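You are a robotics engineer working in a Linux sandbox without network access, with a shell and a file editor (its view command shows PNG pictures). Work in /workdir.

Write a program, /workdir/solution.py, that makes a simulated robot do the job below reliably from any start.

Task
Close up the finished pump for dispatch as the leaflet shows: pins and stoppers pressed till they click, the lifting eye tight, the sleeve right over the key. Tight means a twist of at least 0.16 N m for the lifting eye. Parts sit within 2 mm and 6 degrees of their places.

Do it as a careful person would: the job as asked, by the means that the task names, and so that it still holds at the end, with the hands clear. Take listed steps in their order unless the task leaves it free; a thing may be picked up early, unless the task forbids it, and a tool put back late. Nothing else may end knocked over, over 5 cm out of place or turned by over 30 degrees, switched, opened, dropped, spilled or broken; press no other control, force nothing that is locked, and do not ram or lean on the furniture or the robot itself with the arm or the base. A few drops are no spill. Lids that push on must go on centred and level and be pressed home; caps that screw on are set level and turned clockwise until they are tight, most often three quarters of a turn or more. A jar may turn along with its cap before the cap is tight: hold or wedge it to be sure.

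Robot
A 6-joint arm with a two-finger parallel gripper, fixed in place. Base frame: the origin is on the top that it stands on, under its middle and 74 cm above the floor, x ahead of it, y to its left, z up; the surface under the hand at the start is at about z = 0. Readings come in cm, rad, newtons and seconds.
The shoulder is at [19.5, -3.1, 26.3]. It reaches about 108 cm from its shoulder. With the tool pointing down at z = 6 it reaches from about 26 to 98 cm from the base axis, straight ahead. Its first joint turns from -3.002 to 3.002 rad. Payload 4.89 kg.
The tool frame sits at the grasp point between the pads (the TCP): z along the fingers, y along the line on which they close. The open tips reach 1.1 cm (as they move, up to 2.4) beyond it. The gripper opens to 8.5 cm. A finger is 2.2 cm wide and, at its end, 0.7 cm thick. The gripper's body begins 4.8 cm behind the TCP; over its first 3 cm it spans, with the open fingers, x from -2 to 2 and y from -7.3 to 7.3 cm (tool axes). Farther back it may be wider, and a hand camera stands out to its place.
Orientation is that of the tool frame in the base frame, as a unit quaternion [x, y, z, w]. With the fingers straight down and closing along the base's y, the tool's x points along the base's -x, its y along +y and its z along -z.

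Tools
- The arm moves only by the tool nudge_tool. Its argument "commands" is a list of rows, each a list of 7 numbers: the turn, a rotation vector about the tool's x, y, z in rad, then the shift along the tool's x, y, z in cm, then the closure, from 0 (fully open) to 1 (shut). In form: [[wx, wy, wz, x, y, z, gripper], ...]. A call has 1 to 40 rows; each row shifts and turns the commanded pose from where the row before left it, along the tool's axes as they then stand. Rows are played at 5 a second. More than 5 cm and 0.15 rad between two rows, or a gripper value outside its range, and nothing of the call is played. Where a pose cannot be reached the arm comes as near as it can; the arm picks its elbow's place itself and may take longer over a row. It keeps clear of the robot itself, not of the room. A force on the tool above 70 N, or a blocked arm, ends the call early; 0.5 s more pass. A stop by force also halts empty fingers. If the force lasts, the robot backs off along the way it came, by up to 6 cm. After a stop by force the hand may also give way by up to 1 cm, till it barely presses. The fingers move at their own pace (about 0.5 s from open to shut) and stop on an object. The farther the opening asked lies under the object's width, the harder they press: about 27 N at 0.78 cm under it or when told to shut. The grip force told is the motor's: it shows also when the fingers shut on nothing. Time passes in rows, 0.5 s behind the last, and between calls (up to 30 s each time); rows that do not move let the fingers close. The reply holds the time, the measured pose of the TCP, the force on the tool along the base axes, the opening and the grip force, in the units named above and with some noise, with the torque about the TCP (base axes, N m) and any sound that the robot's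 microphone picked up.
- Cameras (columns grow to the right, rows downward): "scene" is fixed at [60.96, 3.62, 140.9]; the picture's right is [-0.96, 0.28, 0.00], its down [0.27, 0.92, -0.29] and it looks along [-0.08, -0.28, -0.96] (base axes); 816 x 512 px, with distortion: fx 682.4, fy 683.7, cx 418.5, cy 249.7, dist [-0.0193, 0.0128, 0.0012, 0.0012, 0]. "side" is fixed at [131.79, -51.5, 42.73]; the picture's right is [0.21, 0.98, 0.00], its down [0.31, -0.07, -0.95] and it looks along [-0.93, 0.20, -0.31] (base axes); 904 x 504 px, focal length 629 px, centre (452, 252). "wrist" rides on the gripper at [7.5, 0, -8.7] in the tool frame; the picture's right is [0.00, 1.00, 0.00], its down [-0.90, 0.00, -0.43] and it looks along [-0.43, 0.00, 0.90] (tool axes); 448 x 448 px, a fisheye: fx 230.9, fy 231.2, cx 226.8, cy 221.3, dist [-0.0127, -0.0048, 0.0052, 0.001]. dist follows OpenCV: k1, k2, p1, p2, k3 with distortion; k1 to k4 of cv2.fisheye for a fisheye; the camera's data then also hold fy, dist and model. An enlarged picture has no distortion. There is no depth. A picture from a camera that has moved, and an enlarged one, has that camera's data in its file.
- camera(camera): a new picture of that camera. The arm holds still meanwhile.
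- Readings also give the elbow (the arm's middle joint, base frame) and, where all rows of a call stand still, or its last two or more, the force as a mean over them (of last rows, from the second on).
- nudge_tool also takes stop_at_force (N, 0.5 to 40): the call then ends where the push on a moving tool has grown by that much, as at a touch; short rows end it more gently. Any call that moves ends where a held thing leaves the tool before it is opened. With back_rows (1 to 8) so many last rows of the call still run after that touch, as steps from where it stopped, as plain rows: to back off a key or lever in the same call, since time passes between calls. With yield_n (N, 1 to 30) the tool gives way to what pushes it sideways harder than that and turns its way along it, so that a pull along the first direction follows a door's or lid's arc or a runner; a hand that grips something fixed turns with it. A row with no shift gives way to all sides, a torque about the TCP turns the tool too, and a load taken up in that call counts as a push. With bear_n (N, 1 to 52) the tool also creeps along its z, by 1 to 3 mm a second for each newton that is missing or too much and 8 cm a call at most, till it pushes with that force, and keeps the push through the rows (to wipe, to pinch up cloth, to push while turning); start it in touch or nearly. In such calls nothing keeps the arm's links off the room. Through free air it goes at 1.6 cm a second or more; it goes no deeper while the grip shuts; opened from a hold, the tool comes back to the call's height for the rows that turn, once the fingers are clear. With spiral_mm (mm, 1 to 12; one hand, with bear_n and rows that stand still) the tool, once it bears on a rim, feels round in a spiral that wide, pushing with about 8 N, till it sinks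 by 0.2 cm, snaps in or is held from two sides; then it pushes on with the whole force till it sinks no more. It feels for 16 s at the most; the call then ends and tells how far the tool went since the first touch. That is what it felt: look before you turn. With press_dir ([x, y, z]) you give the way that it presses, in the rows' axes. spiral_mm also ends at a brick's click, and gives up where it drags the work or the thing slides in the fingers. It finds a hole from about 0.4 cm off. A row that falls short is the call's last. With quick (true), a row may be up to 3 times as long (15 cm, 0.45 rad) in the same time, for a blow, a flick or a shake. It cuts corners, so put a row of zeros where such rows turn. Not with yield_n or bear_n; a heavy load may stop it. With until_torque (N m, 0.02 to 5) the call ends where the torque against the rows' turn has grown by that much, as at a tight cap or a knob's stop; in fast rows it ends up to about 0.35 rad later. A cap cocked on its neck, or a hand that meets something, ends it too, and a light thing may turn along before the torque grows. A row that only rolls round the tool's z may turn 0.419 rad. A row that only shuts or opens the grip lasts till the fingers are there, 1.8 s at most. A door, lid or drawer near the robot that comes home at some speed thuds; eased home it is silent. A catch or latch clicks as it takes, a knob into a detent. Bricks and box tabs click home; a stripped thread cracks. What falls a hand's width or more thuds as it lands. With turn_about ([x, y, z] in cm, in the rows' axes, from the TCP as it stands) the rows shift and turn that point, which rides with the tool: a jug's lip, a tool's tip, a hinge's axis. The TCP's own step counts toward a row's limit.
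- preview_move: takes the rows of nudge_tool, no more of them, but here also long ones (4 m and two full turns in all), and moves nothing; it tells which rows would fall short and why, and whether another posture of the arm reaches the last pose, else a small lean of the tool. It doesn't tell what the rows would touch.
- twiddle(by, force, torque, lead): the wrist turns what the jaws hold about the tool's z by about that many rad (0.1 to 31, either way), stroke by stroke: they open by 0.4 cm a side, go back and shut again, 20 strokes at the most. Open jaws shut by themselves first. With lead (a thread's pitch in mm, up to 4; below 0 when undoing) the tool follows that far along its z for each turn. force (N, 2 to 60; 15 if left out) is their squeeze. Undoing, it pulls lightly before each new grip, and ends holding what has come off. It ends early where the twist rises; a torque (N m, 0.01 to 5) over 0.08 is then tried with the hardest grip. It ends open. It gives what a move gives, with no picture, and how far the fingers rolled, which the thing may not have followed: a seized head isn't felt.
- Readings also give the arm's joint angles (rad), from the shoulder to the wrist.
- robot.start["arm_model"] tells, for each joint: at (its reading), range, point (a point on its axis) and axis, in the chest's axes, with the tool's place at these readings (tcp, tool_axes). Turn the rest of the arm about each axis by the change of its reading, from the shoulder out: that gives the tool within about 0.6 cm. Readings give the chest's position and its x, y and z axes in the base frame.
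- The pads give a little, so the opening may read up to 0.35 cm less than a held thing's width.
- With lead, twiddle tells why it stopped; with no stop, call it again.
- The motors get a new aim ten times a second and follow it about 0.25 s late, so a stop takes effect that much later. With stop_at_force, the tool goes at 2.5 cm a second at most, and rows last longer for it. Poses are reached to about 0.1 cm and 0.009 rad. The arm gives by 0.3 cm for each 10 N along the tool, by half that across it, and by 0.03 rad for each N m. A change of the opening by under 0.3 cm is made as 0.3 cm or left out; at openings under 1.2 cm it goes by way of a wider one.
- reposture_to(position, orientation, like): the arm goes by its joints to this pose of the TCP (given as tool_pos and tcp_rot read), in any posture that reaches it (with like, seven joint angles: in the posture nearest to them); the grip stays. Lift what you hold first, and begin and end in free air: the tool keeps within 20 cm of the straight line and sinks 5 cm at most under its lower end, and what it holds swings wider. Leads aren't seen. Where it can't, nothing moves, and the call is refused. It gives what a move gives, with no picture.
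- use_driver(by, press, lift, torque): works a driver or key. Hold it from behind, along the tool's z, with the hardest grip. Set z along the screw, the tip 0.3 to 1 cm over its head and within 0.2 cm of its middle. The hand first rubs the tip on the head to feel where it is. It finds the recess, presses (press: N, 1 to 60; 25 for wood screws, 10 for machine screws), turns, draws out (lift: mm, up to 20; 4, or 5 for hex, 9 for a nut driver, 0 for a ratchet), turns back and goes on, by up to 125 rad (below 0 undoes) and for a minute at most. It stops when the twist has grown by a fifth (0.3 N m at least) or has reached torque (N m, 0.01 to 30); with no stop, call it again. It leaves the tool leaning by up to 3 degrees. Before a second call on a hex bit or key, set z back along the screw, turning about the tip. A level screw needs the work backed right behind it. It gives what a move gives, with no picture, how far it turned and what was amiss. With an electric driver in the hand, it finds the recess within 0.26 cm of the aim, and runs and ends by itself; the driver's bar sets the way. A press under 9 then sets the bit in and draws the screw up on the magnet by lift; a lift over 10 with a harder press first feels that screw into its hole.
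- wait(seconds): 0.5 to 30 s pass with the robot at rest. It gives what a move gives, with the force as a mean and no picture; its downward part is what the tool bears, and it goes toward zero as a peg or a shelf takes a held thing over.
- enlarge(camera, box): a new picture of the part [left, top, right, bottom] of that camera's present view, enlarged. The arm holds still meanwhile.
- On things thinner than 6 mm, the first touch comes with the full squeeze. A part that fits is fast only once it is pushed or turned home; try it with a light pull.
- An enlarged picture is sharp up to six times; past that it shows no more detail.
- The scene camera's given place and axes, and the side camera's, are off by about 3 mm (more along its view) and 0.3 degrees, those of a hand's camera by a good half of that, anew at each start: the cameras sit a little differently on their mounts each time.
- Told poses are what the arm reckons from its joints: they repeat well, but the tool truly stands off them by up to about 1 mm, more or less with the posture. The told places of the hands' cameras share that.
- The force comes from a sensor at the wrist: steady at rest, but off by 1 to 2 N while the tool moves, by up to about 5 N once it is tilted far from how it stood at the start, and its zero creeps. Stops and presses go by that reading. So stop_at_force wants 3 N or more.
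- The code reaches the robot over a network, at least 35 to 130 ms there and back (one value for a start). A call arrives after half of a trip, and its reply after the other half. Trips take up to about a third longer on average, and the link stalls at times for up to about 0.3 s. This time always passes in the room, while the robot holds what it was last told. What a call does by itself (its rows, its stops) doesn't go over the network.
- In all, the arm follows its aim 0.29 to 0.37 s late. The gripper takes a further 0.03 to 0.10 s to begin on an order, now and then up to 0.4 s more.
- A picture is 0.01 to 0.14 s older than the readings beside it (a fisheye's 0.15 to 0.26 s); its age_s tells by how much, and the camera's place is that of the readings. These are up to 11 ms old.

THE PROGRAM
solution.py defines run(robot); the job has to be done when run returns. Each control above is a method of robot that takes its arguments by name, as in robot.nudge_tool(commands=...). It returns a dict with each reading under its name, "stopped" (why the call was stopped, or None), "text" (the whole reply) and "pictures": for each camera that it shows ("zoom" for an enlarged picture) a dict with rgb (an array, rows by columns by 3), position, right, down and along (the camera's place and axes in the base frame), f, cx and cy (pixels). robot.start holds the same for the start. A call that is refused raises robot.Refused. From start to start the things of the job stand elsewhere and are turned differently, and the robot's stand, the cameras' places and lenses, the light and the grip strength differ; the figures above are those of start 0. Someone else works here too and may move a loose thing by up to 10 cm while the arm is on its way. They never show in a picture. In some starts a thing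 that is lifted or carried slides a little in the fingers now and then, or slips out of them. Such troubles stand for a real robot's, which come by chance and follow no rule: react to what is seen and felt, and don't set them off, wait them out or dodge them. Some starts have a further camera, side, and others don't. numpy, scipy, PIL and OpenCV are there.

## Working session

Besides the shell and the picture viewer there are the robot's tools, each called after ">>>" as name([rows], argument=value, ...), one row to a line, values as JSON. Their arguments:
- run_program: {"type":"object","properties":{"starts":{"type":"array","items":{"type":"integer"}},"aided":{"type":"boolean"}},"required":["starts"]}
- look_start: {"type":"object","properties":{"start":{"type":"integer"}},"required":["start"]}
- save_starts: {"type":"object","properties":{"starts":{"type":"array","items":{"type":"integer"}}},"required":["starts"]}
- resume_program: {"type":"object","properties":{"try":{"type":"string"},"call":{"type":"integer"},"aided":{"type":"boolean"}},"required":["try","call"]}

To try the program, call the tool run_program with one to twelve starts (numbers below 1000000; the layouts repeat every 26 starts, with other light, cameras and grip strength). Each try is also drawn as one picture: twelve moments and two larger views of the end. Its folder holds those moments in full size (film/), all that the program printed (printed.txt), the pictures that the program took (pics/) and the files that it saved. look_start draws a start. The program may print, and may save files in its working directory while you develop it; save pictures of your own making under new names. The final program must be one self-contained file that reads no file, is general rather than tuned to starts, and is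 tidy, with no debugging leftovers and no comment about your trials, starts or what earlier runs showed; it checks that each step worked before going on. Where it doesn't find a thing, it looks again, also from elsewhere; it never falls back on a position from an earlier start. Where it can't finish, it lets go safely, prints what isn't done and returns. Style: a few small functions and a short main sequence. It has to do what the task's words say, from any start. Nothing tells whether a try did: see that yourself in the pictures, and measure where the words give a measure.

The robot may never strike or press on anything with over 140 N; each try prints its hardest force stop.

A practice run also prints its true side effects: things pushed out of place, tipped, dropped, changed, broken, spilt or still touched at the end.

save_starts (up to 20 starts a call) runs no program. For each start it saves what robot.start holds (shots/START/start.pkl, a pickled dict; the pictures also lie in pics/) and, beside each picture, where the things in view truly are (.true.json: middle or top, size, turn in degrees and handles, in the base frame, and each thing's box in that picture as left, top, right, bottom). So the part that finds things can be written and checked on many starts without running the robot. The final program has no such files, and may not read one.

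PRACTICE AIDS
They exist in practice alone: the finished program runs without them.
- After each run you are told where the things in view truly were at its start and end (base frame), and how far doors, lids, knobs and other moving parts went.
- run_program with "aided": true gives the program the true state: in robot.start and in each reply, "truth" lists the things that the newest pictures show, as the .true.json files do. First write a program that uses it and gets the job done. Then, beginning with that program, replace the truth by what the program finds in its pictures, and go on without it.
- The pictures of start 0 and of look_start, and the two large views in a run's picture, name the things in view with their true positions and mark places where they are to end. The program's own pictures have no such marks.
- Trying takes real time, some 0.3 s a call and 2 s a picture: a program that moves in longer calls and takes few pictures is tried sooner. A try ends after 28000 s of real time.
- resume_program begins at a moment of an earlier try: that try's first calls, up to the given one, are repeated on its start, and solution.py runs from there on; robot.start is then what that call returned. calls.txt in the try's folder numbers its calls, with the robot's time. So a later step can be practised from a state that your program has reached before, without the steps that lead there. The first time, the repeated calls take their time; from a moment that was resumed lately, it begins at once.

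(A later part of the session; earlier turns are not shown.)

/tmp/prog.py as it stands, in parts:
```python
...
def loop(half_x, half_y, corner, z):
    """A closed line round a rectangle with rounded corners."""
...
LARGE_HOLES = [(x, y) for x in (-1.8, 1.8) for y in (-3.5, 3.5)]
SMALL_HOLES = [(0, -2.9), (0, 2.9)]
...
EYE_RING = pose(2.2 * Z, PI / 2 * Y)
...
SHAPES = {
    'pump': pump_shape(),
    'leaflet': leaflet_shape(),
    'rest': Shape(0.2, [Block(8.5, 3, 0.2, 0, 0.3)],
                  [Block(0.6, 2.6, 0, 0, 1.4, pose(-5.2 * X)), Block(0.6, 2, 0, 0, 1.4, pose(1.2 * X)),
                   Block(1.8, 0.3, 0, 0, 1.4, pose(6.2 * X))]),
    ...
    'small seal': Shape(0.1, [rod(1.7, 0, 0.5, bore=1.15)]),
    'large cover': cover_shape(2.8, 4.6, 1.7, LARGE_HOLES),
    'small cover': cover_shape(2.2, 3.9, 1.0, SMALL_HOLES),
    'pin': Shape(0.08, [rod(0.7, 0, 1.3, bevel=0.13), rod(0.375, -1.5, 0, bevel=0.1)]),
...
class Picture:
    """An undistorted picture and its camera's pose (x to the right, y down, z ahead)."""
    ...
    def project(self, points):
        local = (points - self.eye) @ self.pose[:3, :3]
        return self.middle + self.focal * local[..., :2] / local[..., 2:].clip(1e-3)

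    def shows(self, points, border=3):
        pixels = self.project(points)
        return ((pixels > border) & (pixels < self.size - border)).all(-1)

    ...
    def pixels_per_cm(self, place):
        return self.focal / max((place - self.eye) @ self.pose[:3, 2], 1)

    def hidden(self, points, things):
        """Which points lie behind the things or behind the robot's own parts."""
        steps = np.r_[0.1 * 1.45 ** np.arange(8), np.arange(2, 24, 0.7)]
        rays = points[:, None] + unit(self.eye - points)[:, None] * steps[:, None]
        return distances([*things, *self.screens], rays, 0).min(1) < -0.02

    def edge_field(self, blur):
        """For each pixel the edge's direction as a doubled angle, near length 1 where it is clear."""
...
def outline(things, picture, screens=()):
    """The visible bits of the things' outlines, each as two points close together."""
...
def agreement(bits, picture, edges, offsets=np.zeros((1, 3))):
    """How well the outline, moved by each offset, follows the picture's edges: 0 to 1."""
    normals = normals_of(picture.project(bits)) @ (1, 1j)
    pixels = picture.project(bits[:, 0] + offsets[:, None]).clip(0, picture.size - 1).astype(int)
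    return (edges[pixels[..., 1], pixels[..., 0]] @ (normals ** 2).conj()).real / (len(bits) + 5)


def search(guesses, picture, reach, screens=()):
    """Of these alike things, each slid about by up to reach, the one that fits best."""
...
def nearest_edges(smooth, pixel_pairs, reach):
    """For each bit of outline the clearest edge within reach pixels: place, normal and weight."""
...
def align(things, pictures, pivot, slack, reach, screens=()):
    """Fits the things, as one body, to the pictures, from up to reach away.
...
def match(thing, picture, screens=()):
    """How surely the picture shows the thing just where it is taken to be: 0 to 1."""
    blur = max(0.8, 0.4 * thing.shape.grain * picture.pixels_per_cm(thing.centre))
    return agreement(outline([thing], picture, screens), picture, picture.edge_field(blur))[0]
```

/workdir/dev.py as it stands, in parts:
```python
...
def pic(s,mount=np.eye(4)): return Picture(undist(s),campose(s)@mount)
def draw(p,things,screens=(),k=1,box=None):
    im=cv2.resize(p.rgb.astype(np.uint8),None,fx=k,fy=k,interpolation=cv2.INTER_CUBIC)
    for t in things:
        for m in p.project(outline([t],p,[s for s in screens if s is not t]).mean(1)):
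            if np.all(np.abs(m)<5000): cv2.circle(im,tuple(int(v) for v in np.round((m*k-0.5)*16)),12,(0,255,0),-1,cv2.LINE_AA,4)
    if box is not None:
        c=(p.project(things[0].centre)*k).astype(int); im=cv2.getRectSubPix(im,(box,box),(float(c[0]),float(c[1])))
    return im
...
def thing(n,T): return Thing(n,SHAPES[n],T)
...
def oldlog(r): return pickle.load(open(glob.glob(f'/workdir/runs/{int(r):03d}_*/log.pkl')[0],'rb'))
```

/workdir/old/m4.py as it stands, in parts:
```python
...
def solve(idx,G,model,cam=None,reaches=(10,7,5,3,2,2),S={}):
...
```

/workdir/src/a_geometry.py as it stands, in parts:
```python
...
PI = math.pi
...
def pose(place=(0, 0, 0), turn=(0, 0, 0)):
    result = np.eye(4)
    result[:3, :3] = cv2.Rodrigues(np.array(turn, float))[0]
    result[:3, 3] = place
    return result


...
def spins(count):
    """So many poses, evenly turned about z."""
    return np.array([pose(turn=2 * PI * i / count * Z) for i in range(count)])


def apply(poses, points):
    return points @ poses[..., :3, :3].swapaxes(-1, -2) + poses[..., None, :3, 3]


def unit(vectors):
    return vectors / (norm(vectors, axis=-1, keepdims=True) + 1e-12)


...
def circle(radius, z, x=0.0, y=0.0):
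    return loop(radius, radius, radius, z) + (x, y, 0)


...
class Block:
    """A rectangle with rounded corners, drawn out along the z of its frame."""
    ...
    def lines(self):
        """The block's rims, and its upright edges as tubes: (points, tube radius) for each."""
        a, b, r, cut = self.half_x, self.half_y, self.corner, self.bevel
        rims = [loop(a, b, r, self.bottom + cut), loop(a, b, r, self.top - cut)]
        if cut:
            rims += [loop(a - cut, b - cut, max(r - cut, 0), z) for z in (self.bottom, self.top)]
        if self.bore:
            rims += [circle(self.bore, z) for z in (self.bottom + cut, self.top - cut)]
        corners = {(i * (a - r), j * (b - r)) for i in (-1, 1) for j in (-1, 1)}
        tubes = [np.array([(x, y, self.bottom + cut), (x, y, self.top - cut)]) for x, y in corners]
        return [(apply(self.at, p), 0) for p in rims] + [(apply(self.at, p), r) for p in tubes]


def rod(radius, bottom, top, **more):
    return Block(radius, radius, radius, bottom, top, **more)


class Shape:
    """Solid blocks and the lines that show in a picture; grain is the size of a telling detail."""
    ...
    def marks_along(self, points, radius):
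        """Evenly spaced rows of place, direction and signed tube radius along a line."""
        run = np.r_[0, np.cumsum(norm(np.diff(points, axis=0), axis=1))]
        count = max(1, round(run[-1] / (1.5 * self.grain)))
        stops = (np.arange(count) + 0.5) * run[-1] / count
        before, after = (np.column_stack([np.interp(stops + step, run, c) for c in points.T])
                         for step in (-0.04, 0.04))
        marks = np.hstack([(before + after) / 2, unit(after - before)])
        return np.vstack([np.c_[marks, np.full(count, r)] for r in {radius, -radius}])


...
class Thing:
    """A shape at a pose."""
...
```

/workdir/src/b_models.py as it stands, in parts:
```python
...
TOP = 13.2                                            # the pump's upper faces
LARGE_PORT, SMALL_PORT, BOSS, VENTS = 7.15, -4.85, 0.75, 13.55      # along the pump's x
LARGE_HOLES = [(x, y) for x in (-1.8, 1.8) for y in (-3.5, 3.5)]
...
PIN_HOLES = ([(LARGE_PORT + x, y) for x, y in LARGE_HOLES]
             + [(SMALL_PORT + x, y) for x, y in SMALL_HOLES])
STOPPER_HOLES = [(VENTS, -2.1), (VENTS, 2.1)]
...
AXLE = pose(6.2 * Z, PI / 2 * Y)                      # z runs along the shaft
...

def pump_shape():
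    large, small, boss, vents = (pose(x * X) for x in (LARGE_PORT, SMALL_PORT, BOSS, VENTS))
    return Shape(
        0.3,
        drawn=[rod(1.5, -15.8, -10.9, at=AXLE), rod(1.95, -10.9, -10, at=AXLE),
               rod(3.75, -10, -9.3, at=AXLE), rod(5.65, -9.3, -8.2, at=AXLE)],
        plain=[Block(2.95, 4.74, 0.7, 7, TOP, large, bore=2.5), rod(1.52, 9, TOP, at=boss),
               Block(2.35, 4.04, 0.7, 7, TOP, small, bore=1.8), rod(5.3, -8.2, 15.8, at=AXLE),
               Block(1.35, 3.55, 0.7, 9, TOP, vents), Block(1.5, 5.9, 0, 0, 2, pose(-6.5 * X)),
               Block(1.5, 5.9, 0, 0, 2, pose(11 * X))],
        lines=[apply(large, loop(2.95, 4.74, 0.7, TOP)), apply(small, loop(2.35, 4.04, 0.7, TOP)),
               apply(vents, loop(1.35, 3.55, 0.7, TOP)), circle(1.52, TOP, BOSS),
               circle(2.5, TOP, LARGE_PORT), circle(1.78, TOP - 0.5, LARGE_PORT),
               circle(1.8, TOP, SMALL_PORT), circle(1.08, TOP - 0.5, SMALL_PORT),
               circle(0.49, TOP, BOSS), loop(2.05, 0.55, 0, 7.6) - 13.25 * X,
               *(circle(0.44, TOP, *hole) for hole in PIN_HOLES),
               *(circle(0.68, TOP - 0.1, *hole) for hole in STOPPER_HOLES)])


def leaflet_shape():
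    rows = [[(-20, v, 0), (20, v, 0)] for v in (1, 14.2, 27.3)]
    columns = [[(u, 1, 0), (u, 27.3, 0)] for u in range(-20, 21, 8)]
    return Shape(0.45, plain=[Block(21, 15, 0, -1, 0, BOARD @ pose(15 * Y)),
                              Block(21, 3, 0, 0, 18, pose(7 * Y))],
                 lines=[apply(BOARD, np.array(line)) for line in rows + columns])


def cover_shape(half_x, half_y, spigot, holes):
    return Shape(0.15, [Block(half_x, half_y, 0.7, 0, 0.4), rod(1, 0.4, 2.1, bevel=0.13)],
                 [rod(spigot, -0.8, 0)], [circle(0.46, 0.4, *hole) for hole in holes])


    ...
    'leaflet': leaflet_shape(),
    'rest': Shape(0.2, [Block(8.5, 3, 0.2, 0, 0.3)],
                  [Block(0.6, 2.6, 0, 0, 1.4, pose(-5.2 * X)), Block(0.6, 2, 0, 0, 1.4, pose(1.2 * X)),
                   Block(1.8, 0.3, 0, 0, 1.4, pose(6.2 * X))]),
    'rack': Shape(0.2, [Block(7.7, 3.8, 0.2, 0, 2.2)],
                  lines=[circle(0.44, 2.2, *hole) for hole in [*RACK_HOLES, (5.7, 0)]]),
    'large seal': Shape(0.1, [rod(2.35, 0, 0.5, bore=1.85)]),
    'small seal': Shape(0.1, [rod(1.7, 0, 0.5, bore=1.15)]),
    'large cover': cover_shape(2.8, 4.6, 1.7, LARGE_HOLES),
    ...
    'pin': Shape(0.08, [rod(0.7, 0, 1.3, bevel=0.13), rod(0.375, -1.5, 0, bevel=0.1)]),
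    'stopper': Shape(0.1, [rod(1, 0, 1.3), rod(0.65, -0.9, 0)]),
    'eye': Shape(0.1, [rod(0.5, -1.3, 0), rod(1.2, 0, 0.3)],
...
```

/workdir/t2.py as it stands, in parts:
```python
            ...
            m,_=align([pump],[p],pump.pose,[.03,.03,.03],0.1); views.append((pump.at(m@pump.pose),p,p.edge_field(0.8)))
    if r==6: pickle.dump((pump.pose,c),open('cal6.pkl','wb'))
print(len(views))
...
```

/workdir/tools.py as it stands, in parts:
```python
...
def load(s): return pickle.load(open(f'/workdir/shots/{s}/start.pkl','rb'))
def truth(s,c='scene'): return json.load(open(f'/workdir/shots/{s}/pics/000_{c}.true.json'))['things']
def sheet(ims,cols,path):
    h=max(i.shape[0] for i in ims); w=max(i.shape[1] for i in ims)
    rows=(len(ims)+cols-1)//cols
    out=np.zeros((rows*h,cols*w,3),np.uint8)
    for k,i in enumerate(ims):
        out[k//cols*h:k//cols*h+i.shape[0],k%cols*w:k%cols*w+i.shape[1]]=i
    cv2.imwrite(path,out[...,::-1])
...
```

View /workdir/v/b.png

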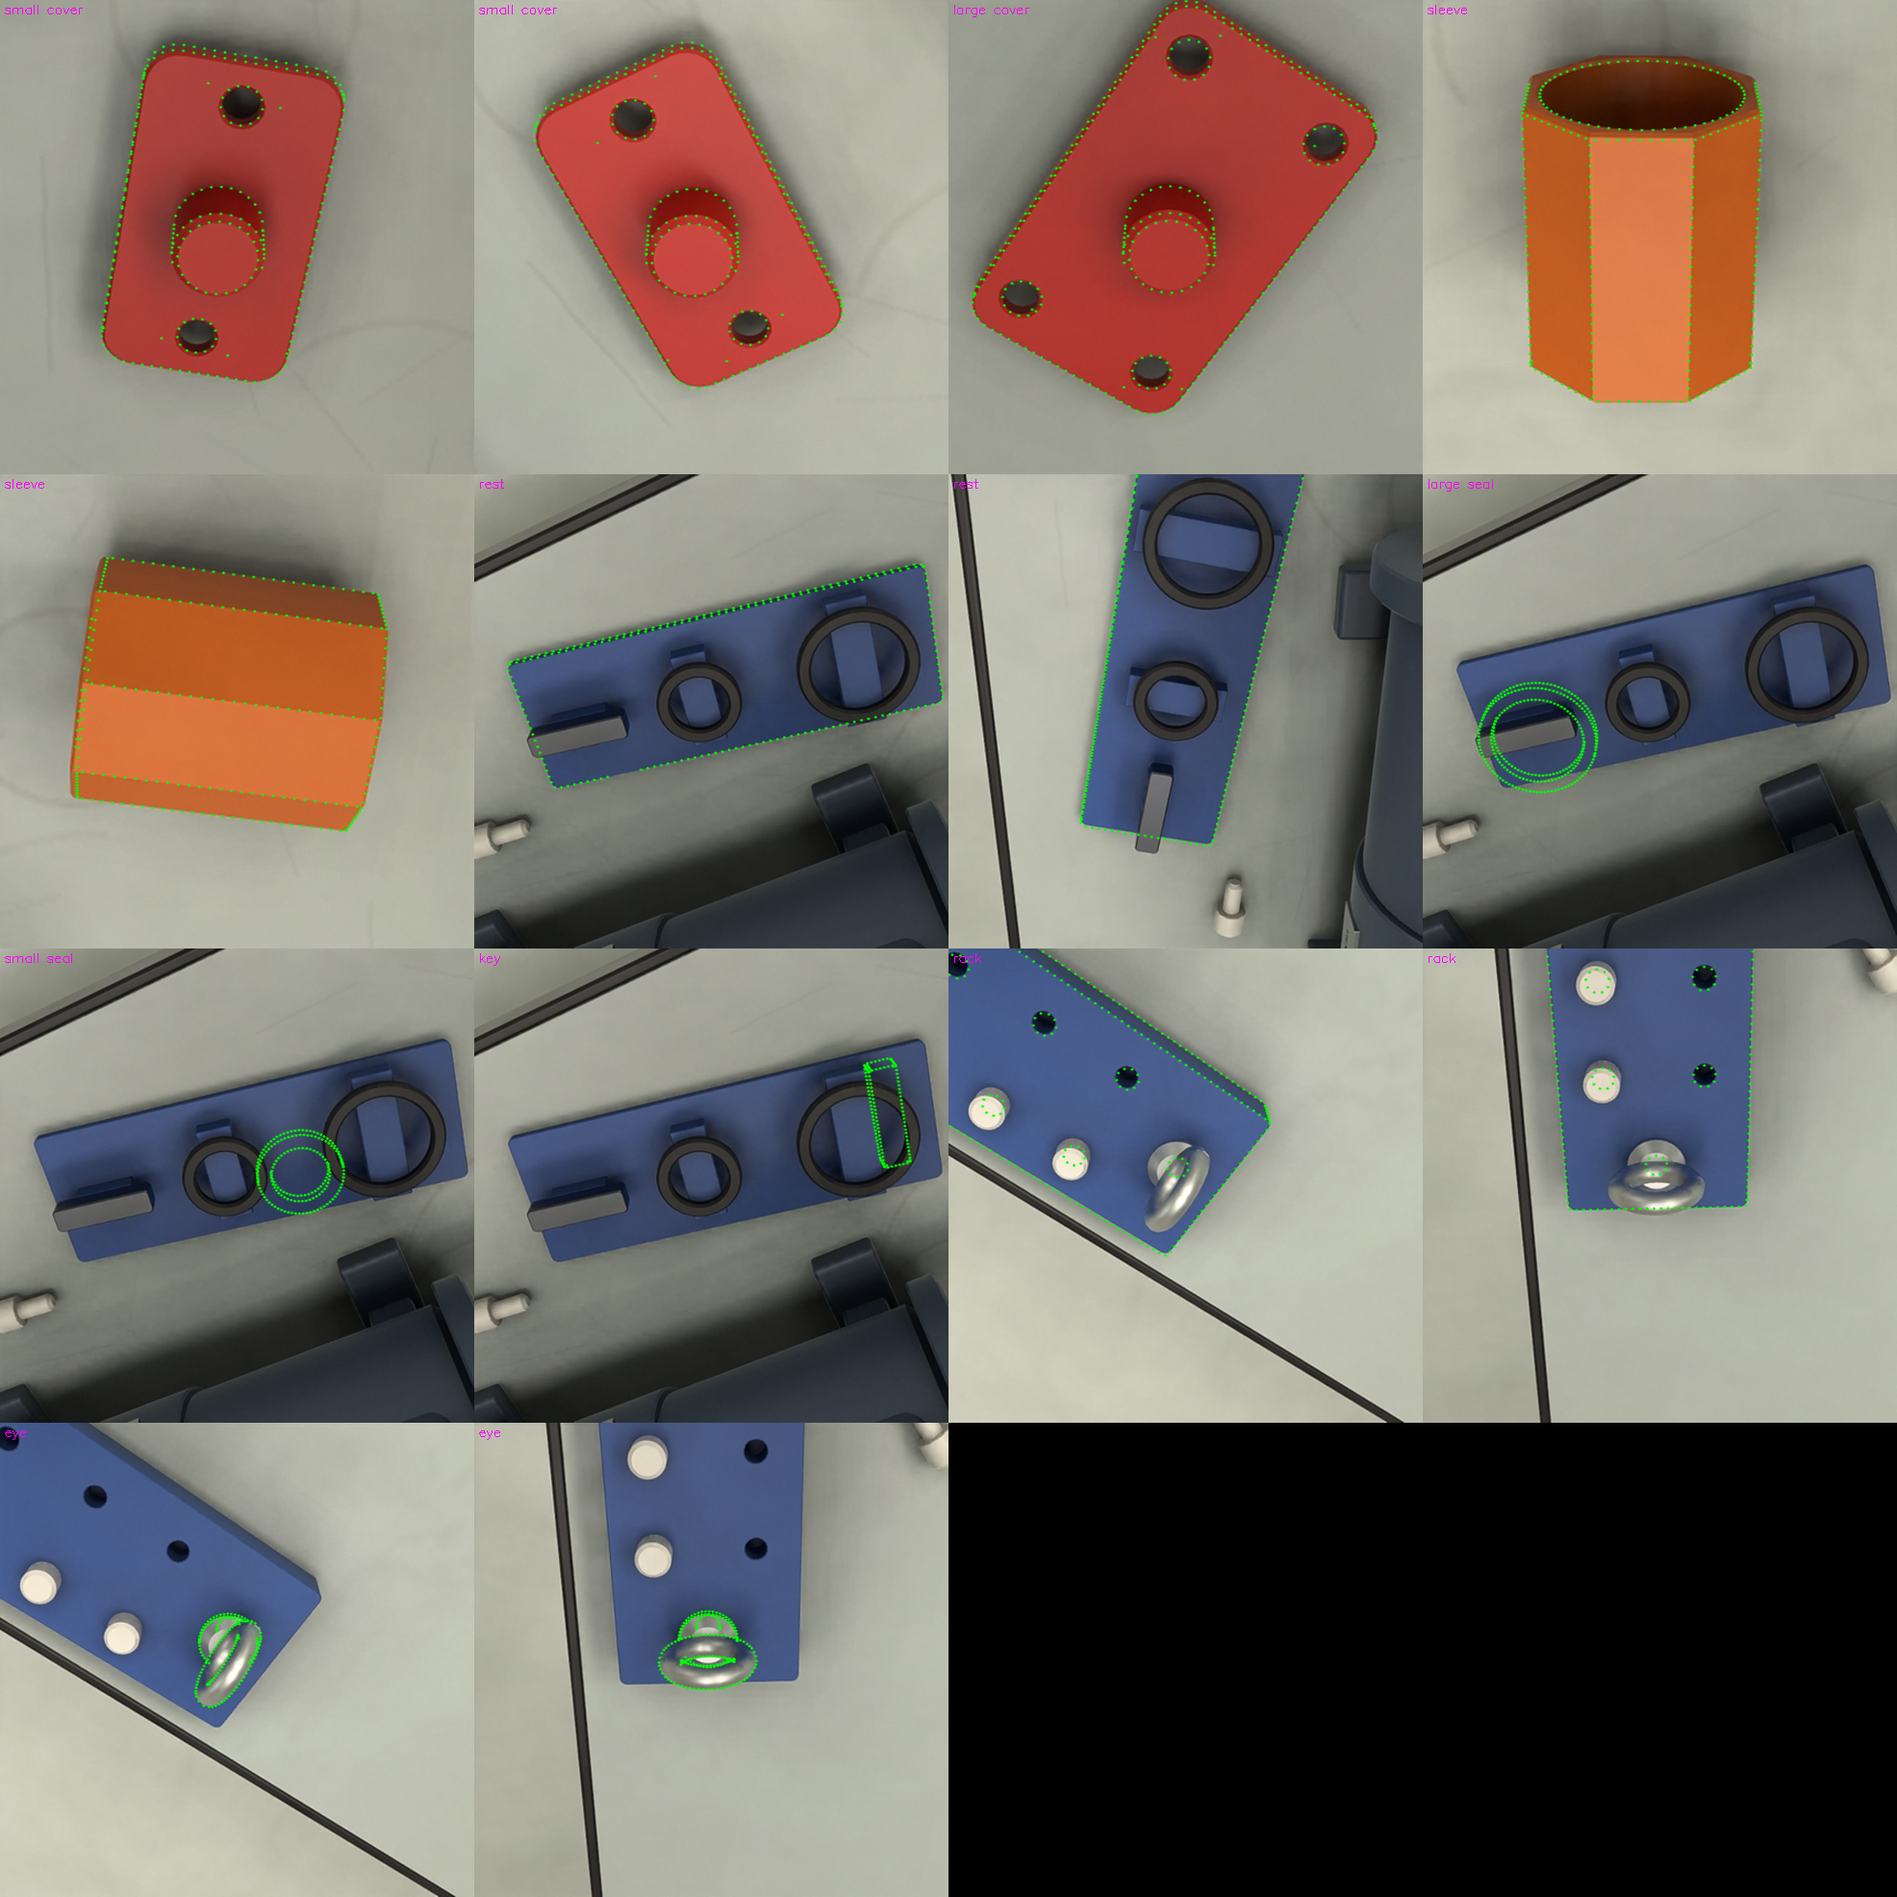

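```bash
cd /workdir && sed -i 's/corners = {(i \* (a - r), j \* (b - r)) for i in (-1, 1) for j in (-1, 1)}/corners = sorted({(i * (a - r), j * (b - r)) for i in (-1, 1) for j in (-1, 1)})/; s/for r in {radius, -radius}\])/for r in sorted({radius, -radius})])/' src/a_geometry.py && cat > dims.py <<'E'
from dev import *
import dev
def dimsfit(build,G,groups,reaches=(6,4,3,2,2,2),S={},zs=0.02):
    """groups: [(pose,[pictures],screens)]; fits named dimensions and each group's pose"""
    names=list(G); n=len(names); x=np.r_[list(G.values()),np.zeros(4*len(groups)+3*sum(len(g[1]) for g in groups))]; x0=x.copy()
    sig=np.r_[[S.get(k,.15) for k in names],[.3,.3,zs,.05]*len(groups),[.03]*(len(x)-n-4*len(groups))]
    def shape(x): return build(type('g',(),dict(zip(names,x[:n]))))
    def poses(x):
        k=n+4*len(groups)
        for i,(T,P,scr) in enumerate(groups):
            a=x[n+4*i:n+4*i+4]
            for p in P: yield p,pose(T[:3,3]+a[:3]+x[k:k+3],a[3]*Z)@pose(-T[:3,3])@T,scr; k+=3
    def bits(s,T,p):
        m=s.marks; pts,al=apply(T,m[:,:3]),m[:,3:6]@T[:3,:3].T; pts=pts+m[:,6:]*unit(np.cross(al,p.eye-pts)); return np.stack([pts-.01*al,pts+.01*al],1)
    for reach in reaches:
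        s=shape(x); vis=[(lambda b:~p.hidden(b.mean(1),[Thing('',s,T),*scr])&p.shows(b[:,0]))(bits(s,T,p)) for p,T,scr in poses(x)]
        def dr(x,s): return [p.project(bits(s,T,p)[v]) for (p,T,_),v in zip(poses(x),vis)]
        E,N,W=map(np.concatenate,zip(*[nearest_edges(cv2.GaussianBlur(p.rgb,(0,0),.8),d,reach) for (p,_,_),d in zip(poses(x),dr(x,s))]))
        res=lambda x,s:((np.concatenate(dr(x,s)).mean(1)-E)*N).sum(1)
        r=res(x,s); J=[]
        for i,d in enumerate(1e-5*np.eye(len(x))):
            s2=shape(x+d) if i<n else s
            J.append((res(x+d,s2)-r)/1e-5 if len(s2.marks)==len(s.marks) else 0*r)
        J=np.array(J).T; dx=0*x
        for it in range(8):
            w=W/(1+((r+J@dx)/max(.7,reach/(2+it)))**2)**2; H=J.T@(J*w[:,None])+np.diag(sig**-2.); dx=-np.linalg.solve(H,J.T@(w*r)+(x-x0)/sig**2)
        x=x+dx
    print('; '.join(f'{k} {a:.3f}({b:.3f})' for k,a,b in zip(names,x,np.sqrt(np.diag(inv(H))))),'res',np.median(abs((r+J@dx)[W>.5])).round(2))
    s=shape(x); return [draw(p,[Thing('',s,T)],scr,k=2.5*min(1.2,45/p.pixels_per_cm(T[:3,3])*4/s.radius/2),box=480) for p,T,scr in poses(x)]
def settle(n,T,P,scr=(),yaws=48,reach=1.0,shape=None):
    sh=shape or SHAPES[n]; c=T[:3,3]*[1,1,0]
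    t=search([Thing(n,sh,pose(c)@s@pose(-c)@T) for s in spins(yaws)],P[0],reach,scr)
    m,_=align([t],P,pose(t.centre),[.3,.3,.02,0,0,.1],.3,scr); return m@t.pose
E
cat > t4.py <<'E'
from dims import *
L=oldlog(6); Tp,c=pickle.load(open('cal6.pkl','rb')); pump=thing('pump',Tp)
W=lambda *i:[pic(L[k],c) for k in i]
def side(i,n,T):
    p=pic(L[i]); best=None
    t=thing(n,T); e=p.edge_field(3); offs=np.array([a*p.pose[:3,0]+b*p.pose[:3,1] for a in np.arange(-1.5,1.5,.05) for b in np.arange(-1.5,1.5,.05)])
    o=offs[agreement(outline([t],p),p,e,offs).argmax()]; return Picture(L[i],pose(-o)@p.pose)
ims=[]
T=settle('small cover',pose((55,11.5,.8)),W(24,25))
cov=lambda holes:lambda g:Shape(.15,[Block(g.a,g.b,g.r,g.z0,g.z1,bevel=g.bv),rod(g.k,.4,g.top,bevel=g.kb)],[rod(1,-.8,0)],[circle(g.h,g.z1,*h) for h in holes])
ims+=dimsfit(cov(SMALL_HOLES),dict(a=2.2,b=3.9,r=.7,z0=0,z1=.4,bv=.08,k=1,top=2.1,kb=.13,h=.5),[(T,W(24,25)+[side(4,'small cover',T)],[])])
T=settle('large cover',pose((30.5,-13.1,.8)),W(16))
ims+=dimsfit(cov(LARGE_HOLES),dict(a=2.8,b=4.6,r=.7,z0=0,z1=.4,bv=.08,k=1,top=2.1,kb=.13,h=.5),[(T,W(16)+[side(3,'large cover',T)],[])])
T=settle('stopper',pose((84.3,-.3,.9)),W(22,23),yaws=1,reach=1) if 0 else None
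for pl in((84.3,-.3,.9),(71.4,5.1,.9)):
    T=settle('stopper',pose(pl),W(22,23),yaws=1)
    if match(thing('stopper',T),W(22)[0])>.4: break
ims+=dimsfit(lambda g:Shape(.1,[rod(g.r,g.z0,g.z1,bevel=g.bv),rod(g.s,-.9,g.z0)]),dict(r=1,z0=0,z1=1.3,bv=.1,s=.65),[(T,W(22,23)+[side(1,'stopper',T)],[])])[1:]
T=pose((51.35,-16.45,0),-math.radians(11)*Z)
ims+=dimsfit(lambda g:Shape(.15,[Block(g.a,g.b,.2,0,g.z),Block(g.w1,g.l1,0,.3,g.h,pose(-5.2*X)),Block(g.w2,g.l2,0,.3,g.h,pose(1.2*X)),Block(g.w3,g.l3,0,.3,g.h,pose(6.2*X)),rod(g.ro,g.s0,g.s1,at=pose(g.x1*X),bore=g.ri),rod(g.qo,g.s0,g.s1,at=pose(g.x2*X),bore=g.qi),Block(g.kl,g.kw,.1,1.4,g.kz,pose(g.x3*X),bevel=.05)]),
  dict(a=8.5,b=3,z=.3,w1=.7,l1=2.7,h=1.4,w2=.7,l2=2,w3=1.5,l3=.35,ro=2.35,ri=1.85,s0=1.45,s1=1.85,qo=1.7,qi=1.15,x1=-5.2,x2=1.2,x3=6.2,kl=2,kw=.5,kz=2.3),[(T,W(19,18,17)+[side(6,'rest',T)],[pump])])
T=settle('eye',pose((87.9,-18.7,2.2)),W(21,20))
ims+=dimsfit(lambda g:Shape(.1,[rod(g.c,g.z0,g.z1)],[rod(1.8,-.3,.3,at=EYE_RING,bore=1.15)],tubes=[(apply(pose(g.z*Z,PI/2*Y),circle(g.R,0)),g.r)]),dict(c=1.2,z0=0,z1=.2,z=2.2,R=1.46,r=.44),[(T,W(21,20)+[side(0,'eye',T)],[])],S=dict(z0=.01),zs=.1)[1:]
T=pose((82.25,-18.8,0),.015*Z)
ims+=dimsfit(lambda g:Shape(.1,[Block(7.7,g.b,.2,0,g.z)]+[rod(g.r,g.z,g.top,bevel=g.bv,at=pose((x,-2,0))) for x in(-1.9,1.9)],[],[circle(g.h,g.z,x,2) for x in(-1.9,1.9)]),dict(b=3.8,z=2.2,r=.7,top=3.3,bv=.13,h=.44),[(T,W(21,20)+[side(0,'rack',T)],[])])[1:]
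sheet(ims,5,'v/b.png')
E
python3 t4.py
```

```text
a 2.203(0.002); b 3.899(0.004); r 0.814(0.010); z0 -0.020(0.012); z1 0.516(0.011); bv 0.071(0.002); k 1.000(0.003); top 2.123(0.012); kb 0.149(0.004); h 0.501(0.004) res 0.2
a 2.803(0.003); b 4.606(0.004); r 0.824(0.008); z0 0.038(0.014); z1 0.449(0.014); bv -0.000(0.003); k 0.999(0.004); top 2.118(0.015); kb 0.147(0.006); h 0.431(0.004) res 0.2
r 0.980(0.003); z0 -0.118(0.022); z1 1.265(0.020); bv 0.101(0.004); s 0.634(0.009) res 0.5
a 8.523(0.006); b 3.008(0.002); z 0.347(0.009); w1 0.773(0.004); l1 2.688(0.005); h 1.266(0.010); w2 0.679(0.005); l2 1.991(0.006); w3 1.417(0.022); l3 0.460(0.006); ro 2.411(0.003); ri 1.856(0.003); s0 1.391(0.010); s1 1.696(0.008); qo 1.710(0.003); qi 1.152(0.004); x1 -5.202(0.004); x2 1.211(0.005); x3 6.206(0.009); kl 1.994(0.008); kw 0.499(0.003); kz 2.187(0.010) res 0.27
c 1.204(0.004); z0 0.005(0.010); z1 0.007(0.013); z 1.918(0.014); R 1.451(0.003); r 0.445(0.003) res 0.18
b 3.821(0.002); z 2.063(0.008); r 0.704(0.002); top 3.285(0.009); bv 0.000(0.003); h 0.446(0.006) res 0.36
```

View /workdir/v/b.png

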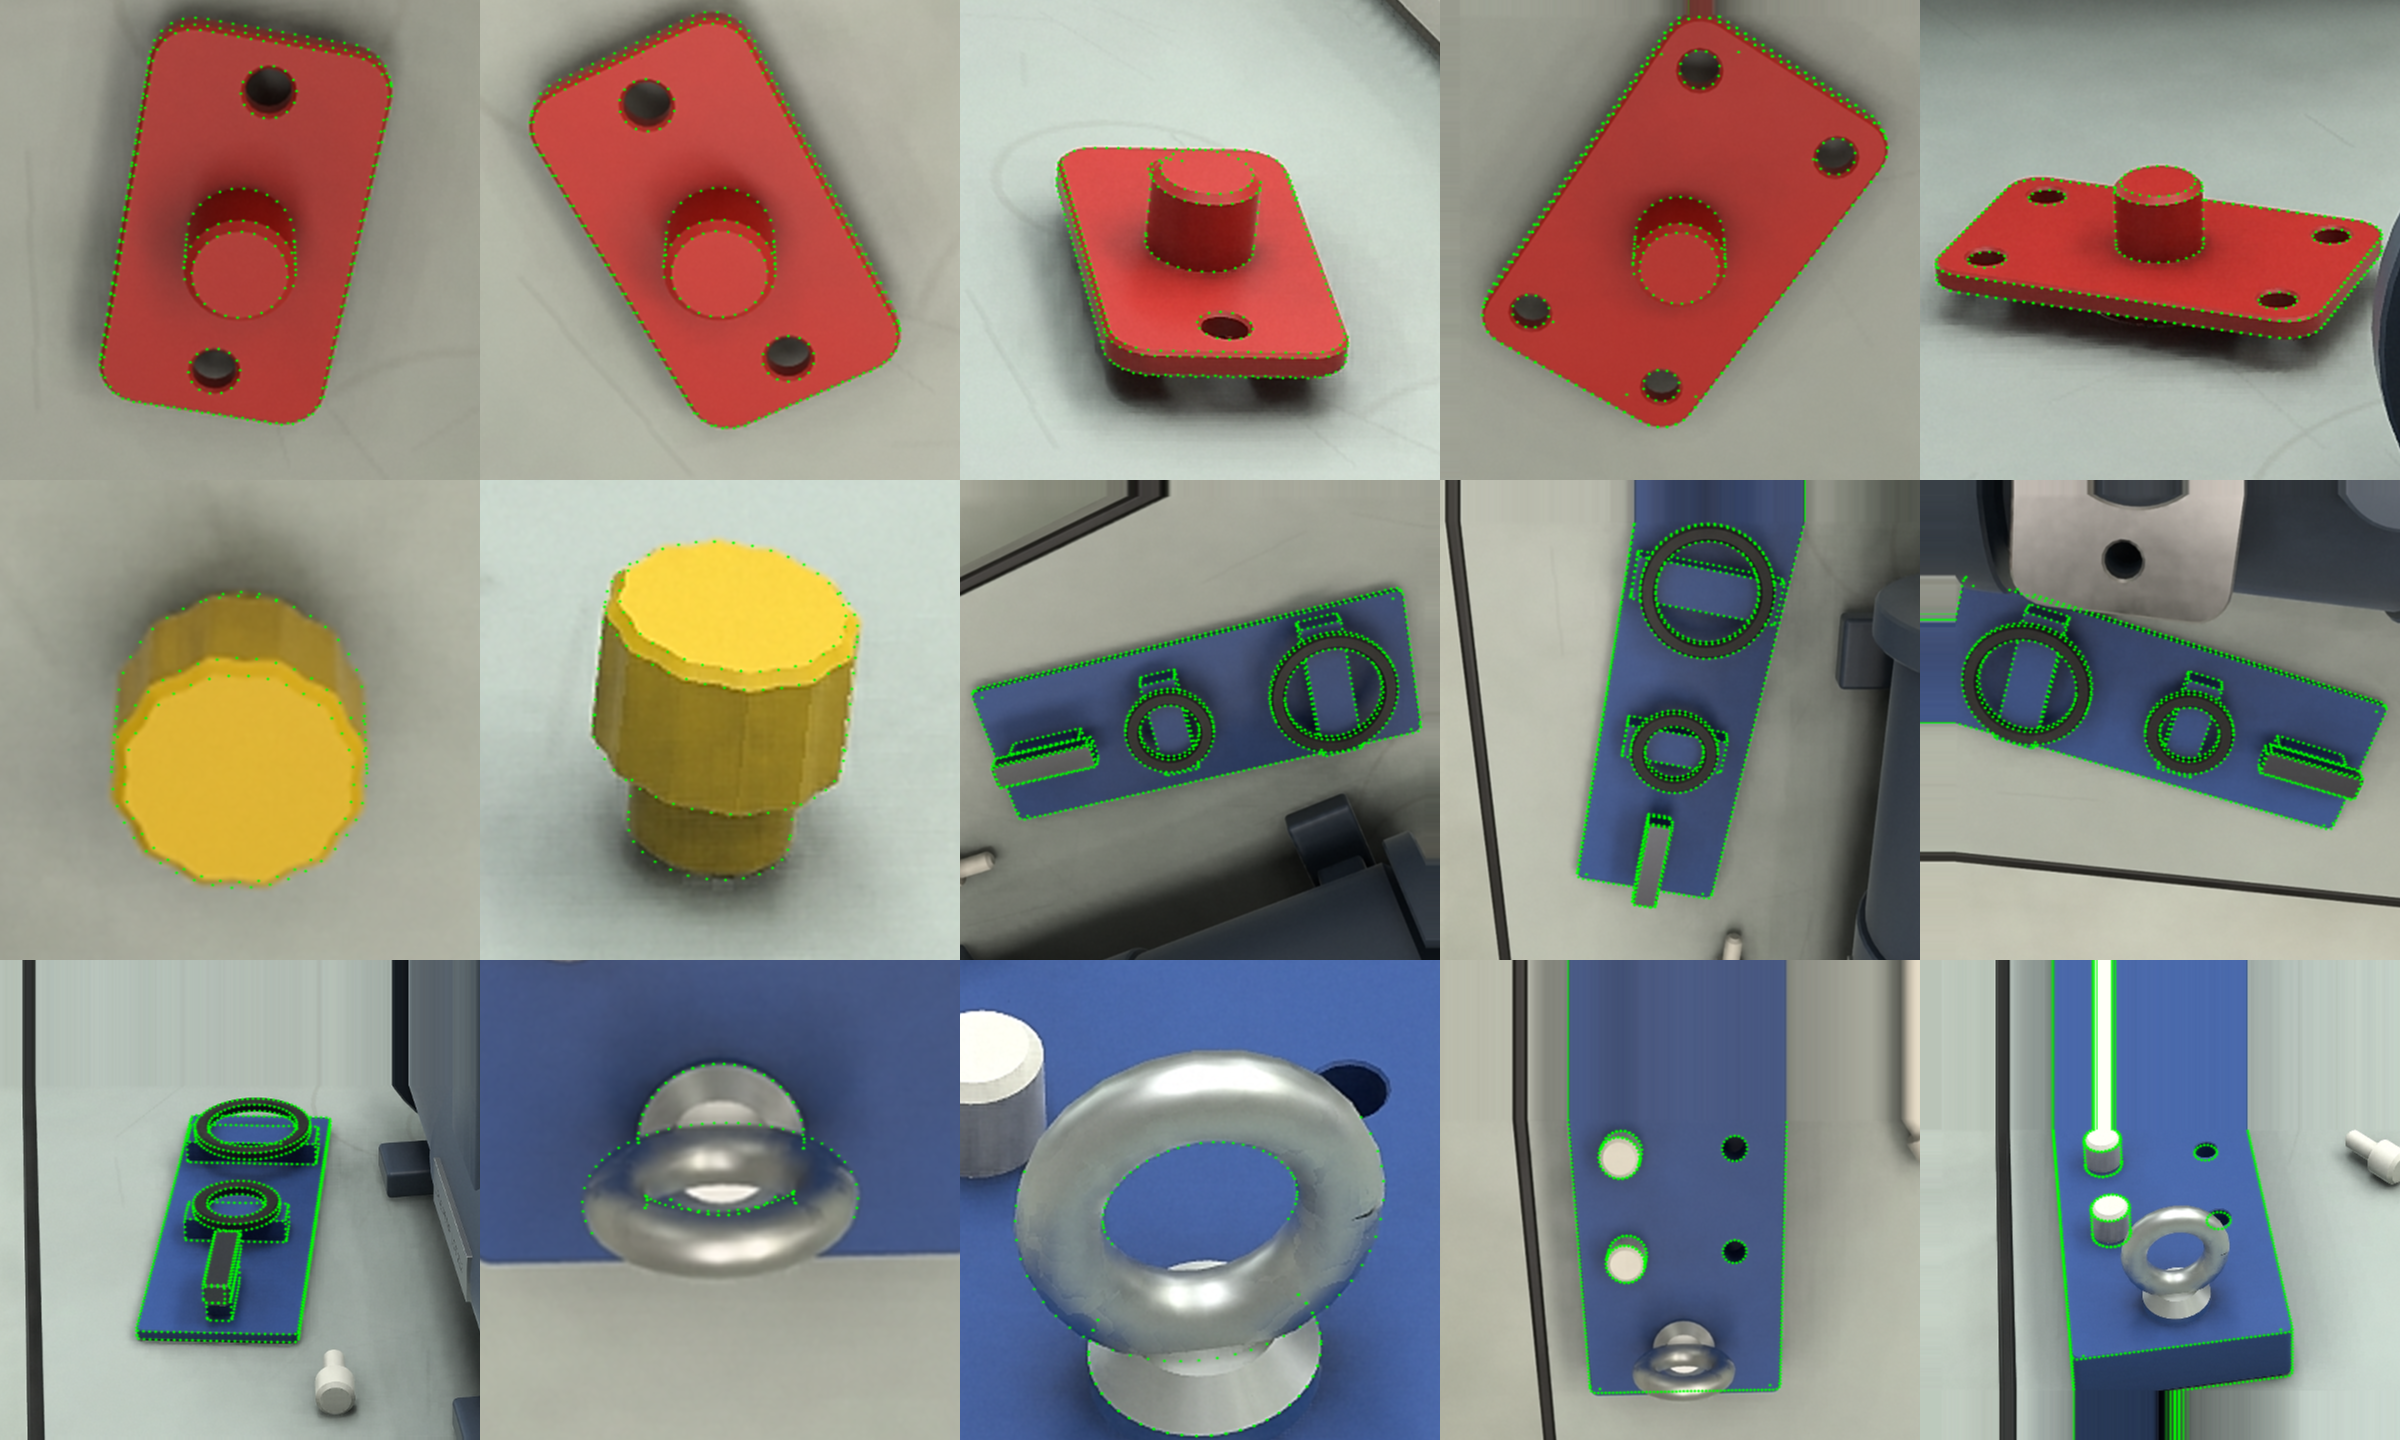

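```bash
cd /workdir && python3 - <<'E'
import re
s=open('src/b_models.py').read()
a=s.index('def pump_shape'); b=s.index('def leaflet_shape')
s=s[:a]+'''def pump_shape():
    large, small, boss, vents = (pose(x * X) for x in (LARGE_PORT, SMALL_PORT, BOSS, VENTS))
    discs = [(2, -10.92), (3.98, -9.85), (5.78, -9.37), (5.78, -8.35)]
    return Shape(
        0.25,
        drawn=[rod(1.5, -15.82, -10.9, at=AXLE, bevel=0.1)],
        plain=[rod(1.95, -10.9, -9.9, at=AXLE), rod(3.9, -9.9, -9.3, at=AXLE),
               rod(5.75, -9.35, -8.3, at=AXLE), rod(5.3, -8.3, 15.8, at=AXLE),
               Block(2.95, 4.74, 0.8, 7, TOP, large, bore=2.5), rod(1.52, 9, TOP, at=boss),
               Block(2.35, 4.04, 0.8, 7, TOP, small, bore=1.8),
               Block(1.35, 3.55, 0.8, 9, TOP - 0.1, vents),
               *(Block(1.5, 5.9, 0, 0, 2, pose(x * X)) for x in (-6.5, 11))],
        lines=[apply(large, loop(2.95, 4.74, 0.8, TOP)), apply(small, loop(2.35, 4.04, 0.8, TOP)),
               apply(vents, loop(1.35, 3.55, 0.8, TOP - 0.1)), loop(2.05, 0.55, 0, 7.6) + KEYWAY * X,
               circle(2.5, TOP, LARGE_PORT), circle(1.78, TOP - 0.5, LARGE_PORT),
               circle(1.8, TOP, SMALL_PORT), circle(1.08, TOP - 0.5, SMALL_PORT),
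               circle(1.52, TOP, BOSS), circle(0.49, TOP, BOSS),
               *(circle(0.44, TOP, *hole) for hole in PIN_HOLES),
               *(circle(0.68, TOP - 0.1, *hole) for hole in STOPPER_HOLES),
               *(apply(AXLE, circle(*disc)) for disc in discs)])


'''+s[b:]
s=s.replace("LARGE_PORT, SMALL_PORT, BOSS, VENTS = 7.15, -4.85, 0.75, 13.55      # along the pump's x","KEYWAY, SMALL_PORT, BOSS, LARGE_PORT, VENTS = -13.25, -4.85, 0.75, 7.15, 13.55    # along its x")
s=s.replace("""    return Shape(0.15, [Block(half_x, half_y, 0.7, 0, 0.4), rod(1, 0.4, 2.1, bevel=0.13)],
                 [rod(spigot, -0.8, 0)], [circle(0.46, 0.4, *hole) for hole in holes])""","""    return Shape(0.15, [Block(half_x, half_y, 0.8, 0, 0.5, bevel=0.07), rod(1, 0.35, 2.1, bevel=0.15)],
                 [rod(spigot, -0.8, 0)], [circle(0.43, 0.43, *hole) for hole in holes])""")
s=s.replace("""[Block(8.5, 3, 0.2, 0, 0.3)],
                  [Block(0.6, 2.6, 0, 0, 1.4, pose(-5.2 * X)), Block(0.6, 2, 0, 0, 1.4, pose(1.2 * X)),
                   Block(1.8, 0.3, 0, 0, 1.4, pose(6.2 * X))]),""","""[Block(8.5, 3, 0.2, 0, 0.35), Block(0.75, 2.7, 0, 0, 1.35, pose(-5.2 * X)),
                        Block(0.7, 2, 0, 0, 1.35, pose(1.2 * X)),
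                        Block(1.4, 0.45, 0, 0, 1.35, pose(6.2 * X))]),""")
s=s.replace("rod(2.35, 0, 0.5, bore=1.85)","rod(2.4, 0.05, 0.42, bore=1.85)").replace("rod(1.7, 0, 0.5, bore=1.15)","rod(1.7, 0.05, 0.42, bore=1.15)")
s=s.replace("[rod(1, 0, 1.3), rod(0.65, -0.9, 0)]","[rod(0.98, 0, 1.4, bevel=0.1), rod(0.64, -0.8, 0)]")
open('src/b_models.py','w').write(s)
E
cat > t5.py <<'E'
from dev import *
import collections
D=collections.defaultdict(list)
for s in range(26):
    p=pic(load(s)['pictures']['scene']); Lg=np.log(p.rgb+10); ref=np.percentile(Lg.reshape(-1,3),60,axis=0); Lg-=ref
    for t in truth(s):
        c=np.array(t['centre'],float); n=t['name']
        if 'cover' in n: c[2]=1.3
        if n=='pin stand': c[2]=2.2
        if n=='push pin': n+=' up' if c[2]>1 else ''
        if p.shows(c[None])[0]:
            u,v=p.project(c).astype(int); x=Lg[v-1:v+1,u-1:u+1].reshape(-1,3).mean(0); D[n].append([x[0]-x[1],x[2]-x[1],x[1]])
for n,v in D.items(): print(n,len(v),*np.percentile(v,[10,50,90],axis=0).T.round(2))
E
python3 t5.py; python3 - <<'E'
import sys; sys.path.insert(0,'/workdir')
from tools import *
sheet([cv2.resize(load(s)['pictures']['side']['rgb'],None,fx=.7,fy=.7,interpolation=cv2.INTER_AREA) for s in (0,1,2,4,9,11,12,16,20)],3,'/workdir/v/a.png')
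E
```

```text
large port seal 26 [-0.2  -0.17 -0.16] [0.4  0.42 0.44] [-0.76 -0.63 -0.55]
large port cover 26 [0.83 0.99 1.25] [-0.05 -0.02 -0.  ] [-1.59 -1.01 -0.71]
small port seal 26 [-0.17 -0.13 -0.12] [0.36 0.4  0.42] [-0.96 -0.69 -0.61]
small port cover 26 [0.8  0.87 1.07] [-0.04 -0.01  0.01] [-1.22 -0.82 -0.67]
shaft key 26 [-0.07 -0.01  0.01] [0.1  0.15 0.31] [-0.85 -0.49 -0.23]
shaft sleeve 26 [0.51 0.57 0.63] [-0.57 -0.49 -0.42] [-0.64 -0.44 -0.35]
push pin up 42 [-0.09  0.02  0.04] [0.   0.04 0.3 ] [-0.68  0.07  0.23]
push pin 114 [0.01 0.03 0.04] [-0.02 -0.01  0.01] [-0.22  0.    0.16]
dust stopper 52 [0.09 0.18 0.2 ] [-0.89 -0.8  -0.63] [-0.2  -0.    0.07]
lifting eye 26 [-0.02 -0.    0.01] [-0.01  0.    0.07] [-0.69 -0.39 -0.25]
leaflet 9 [-0.    0.04  0.05] [-0.02 -0.02  0.04] [-0.6  -0.28 -0.13]
finished pump 11 [-0.12 -0.05 -0.03] [0.11 0.15 0.23] [-1.39 -0.78 -0.63]
seal rest 5 [-0.09 -0.06 -0.  ] [0.16 0.27 0.33] [-1.32 -1.25 -1.12]
```

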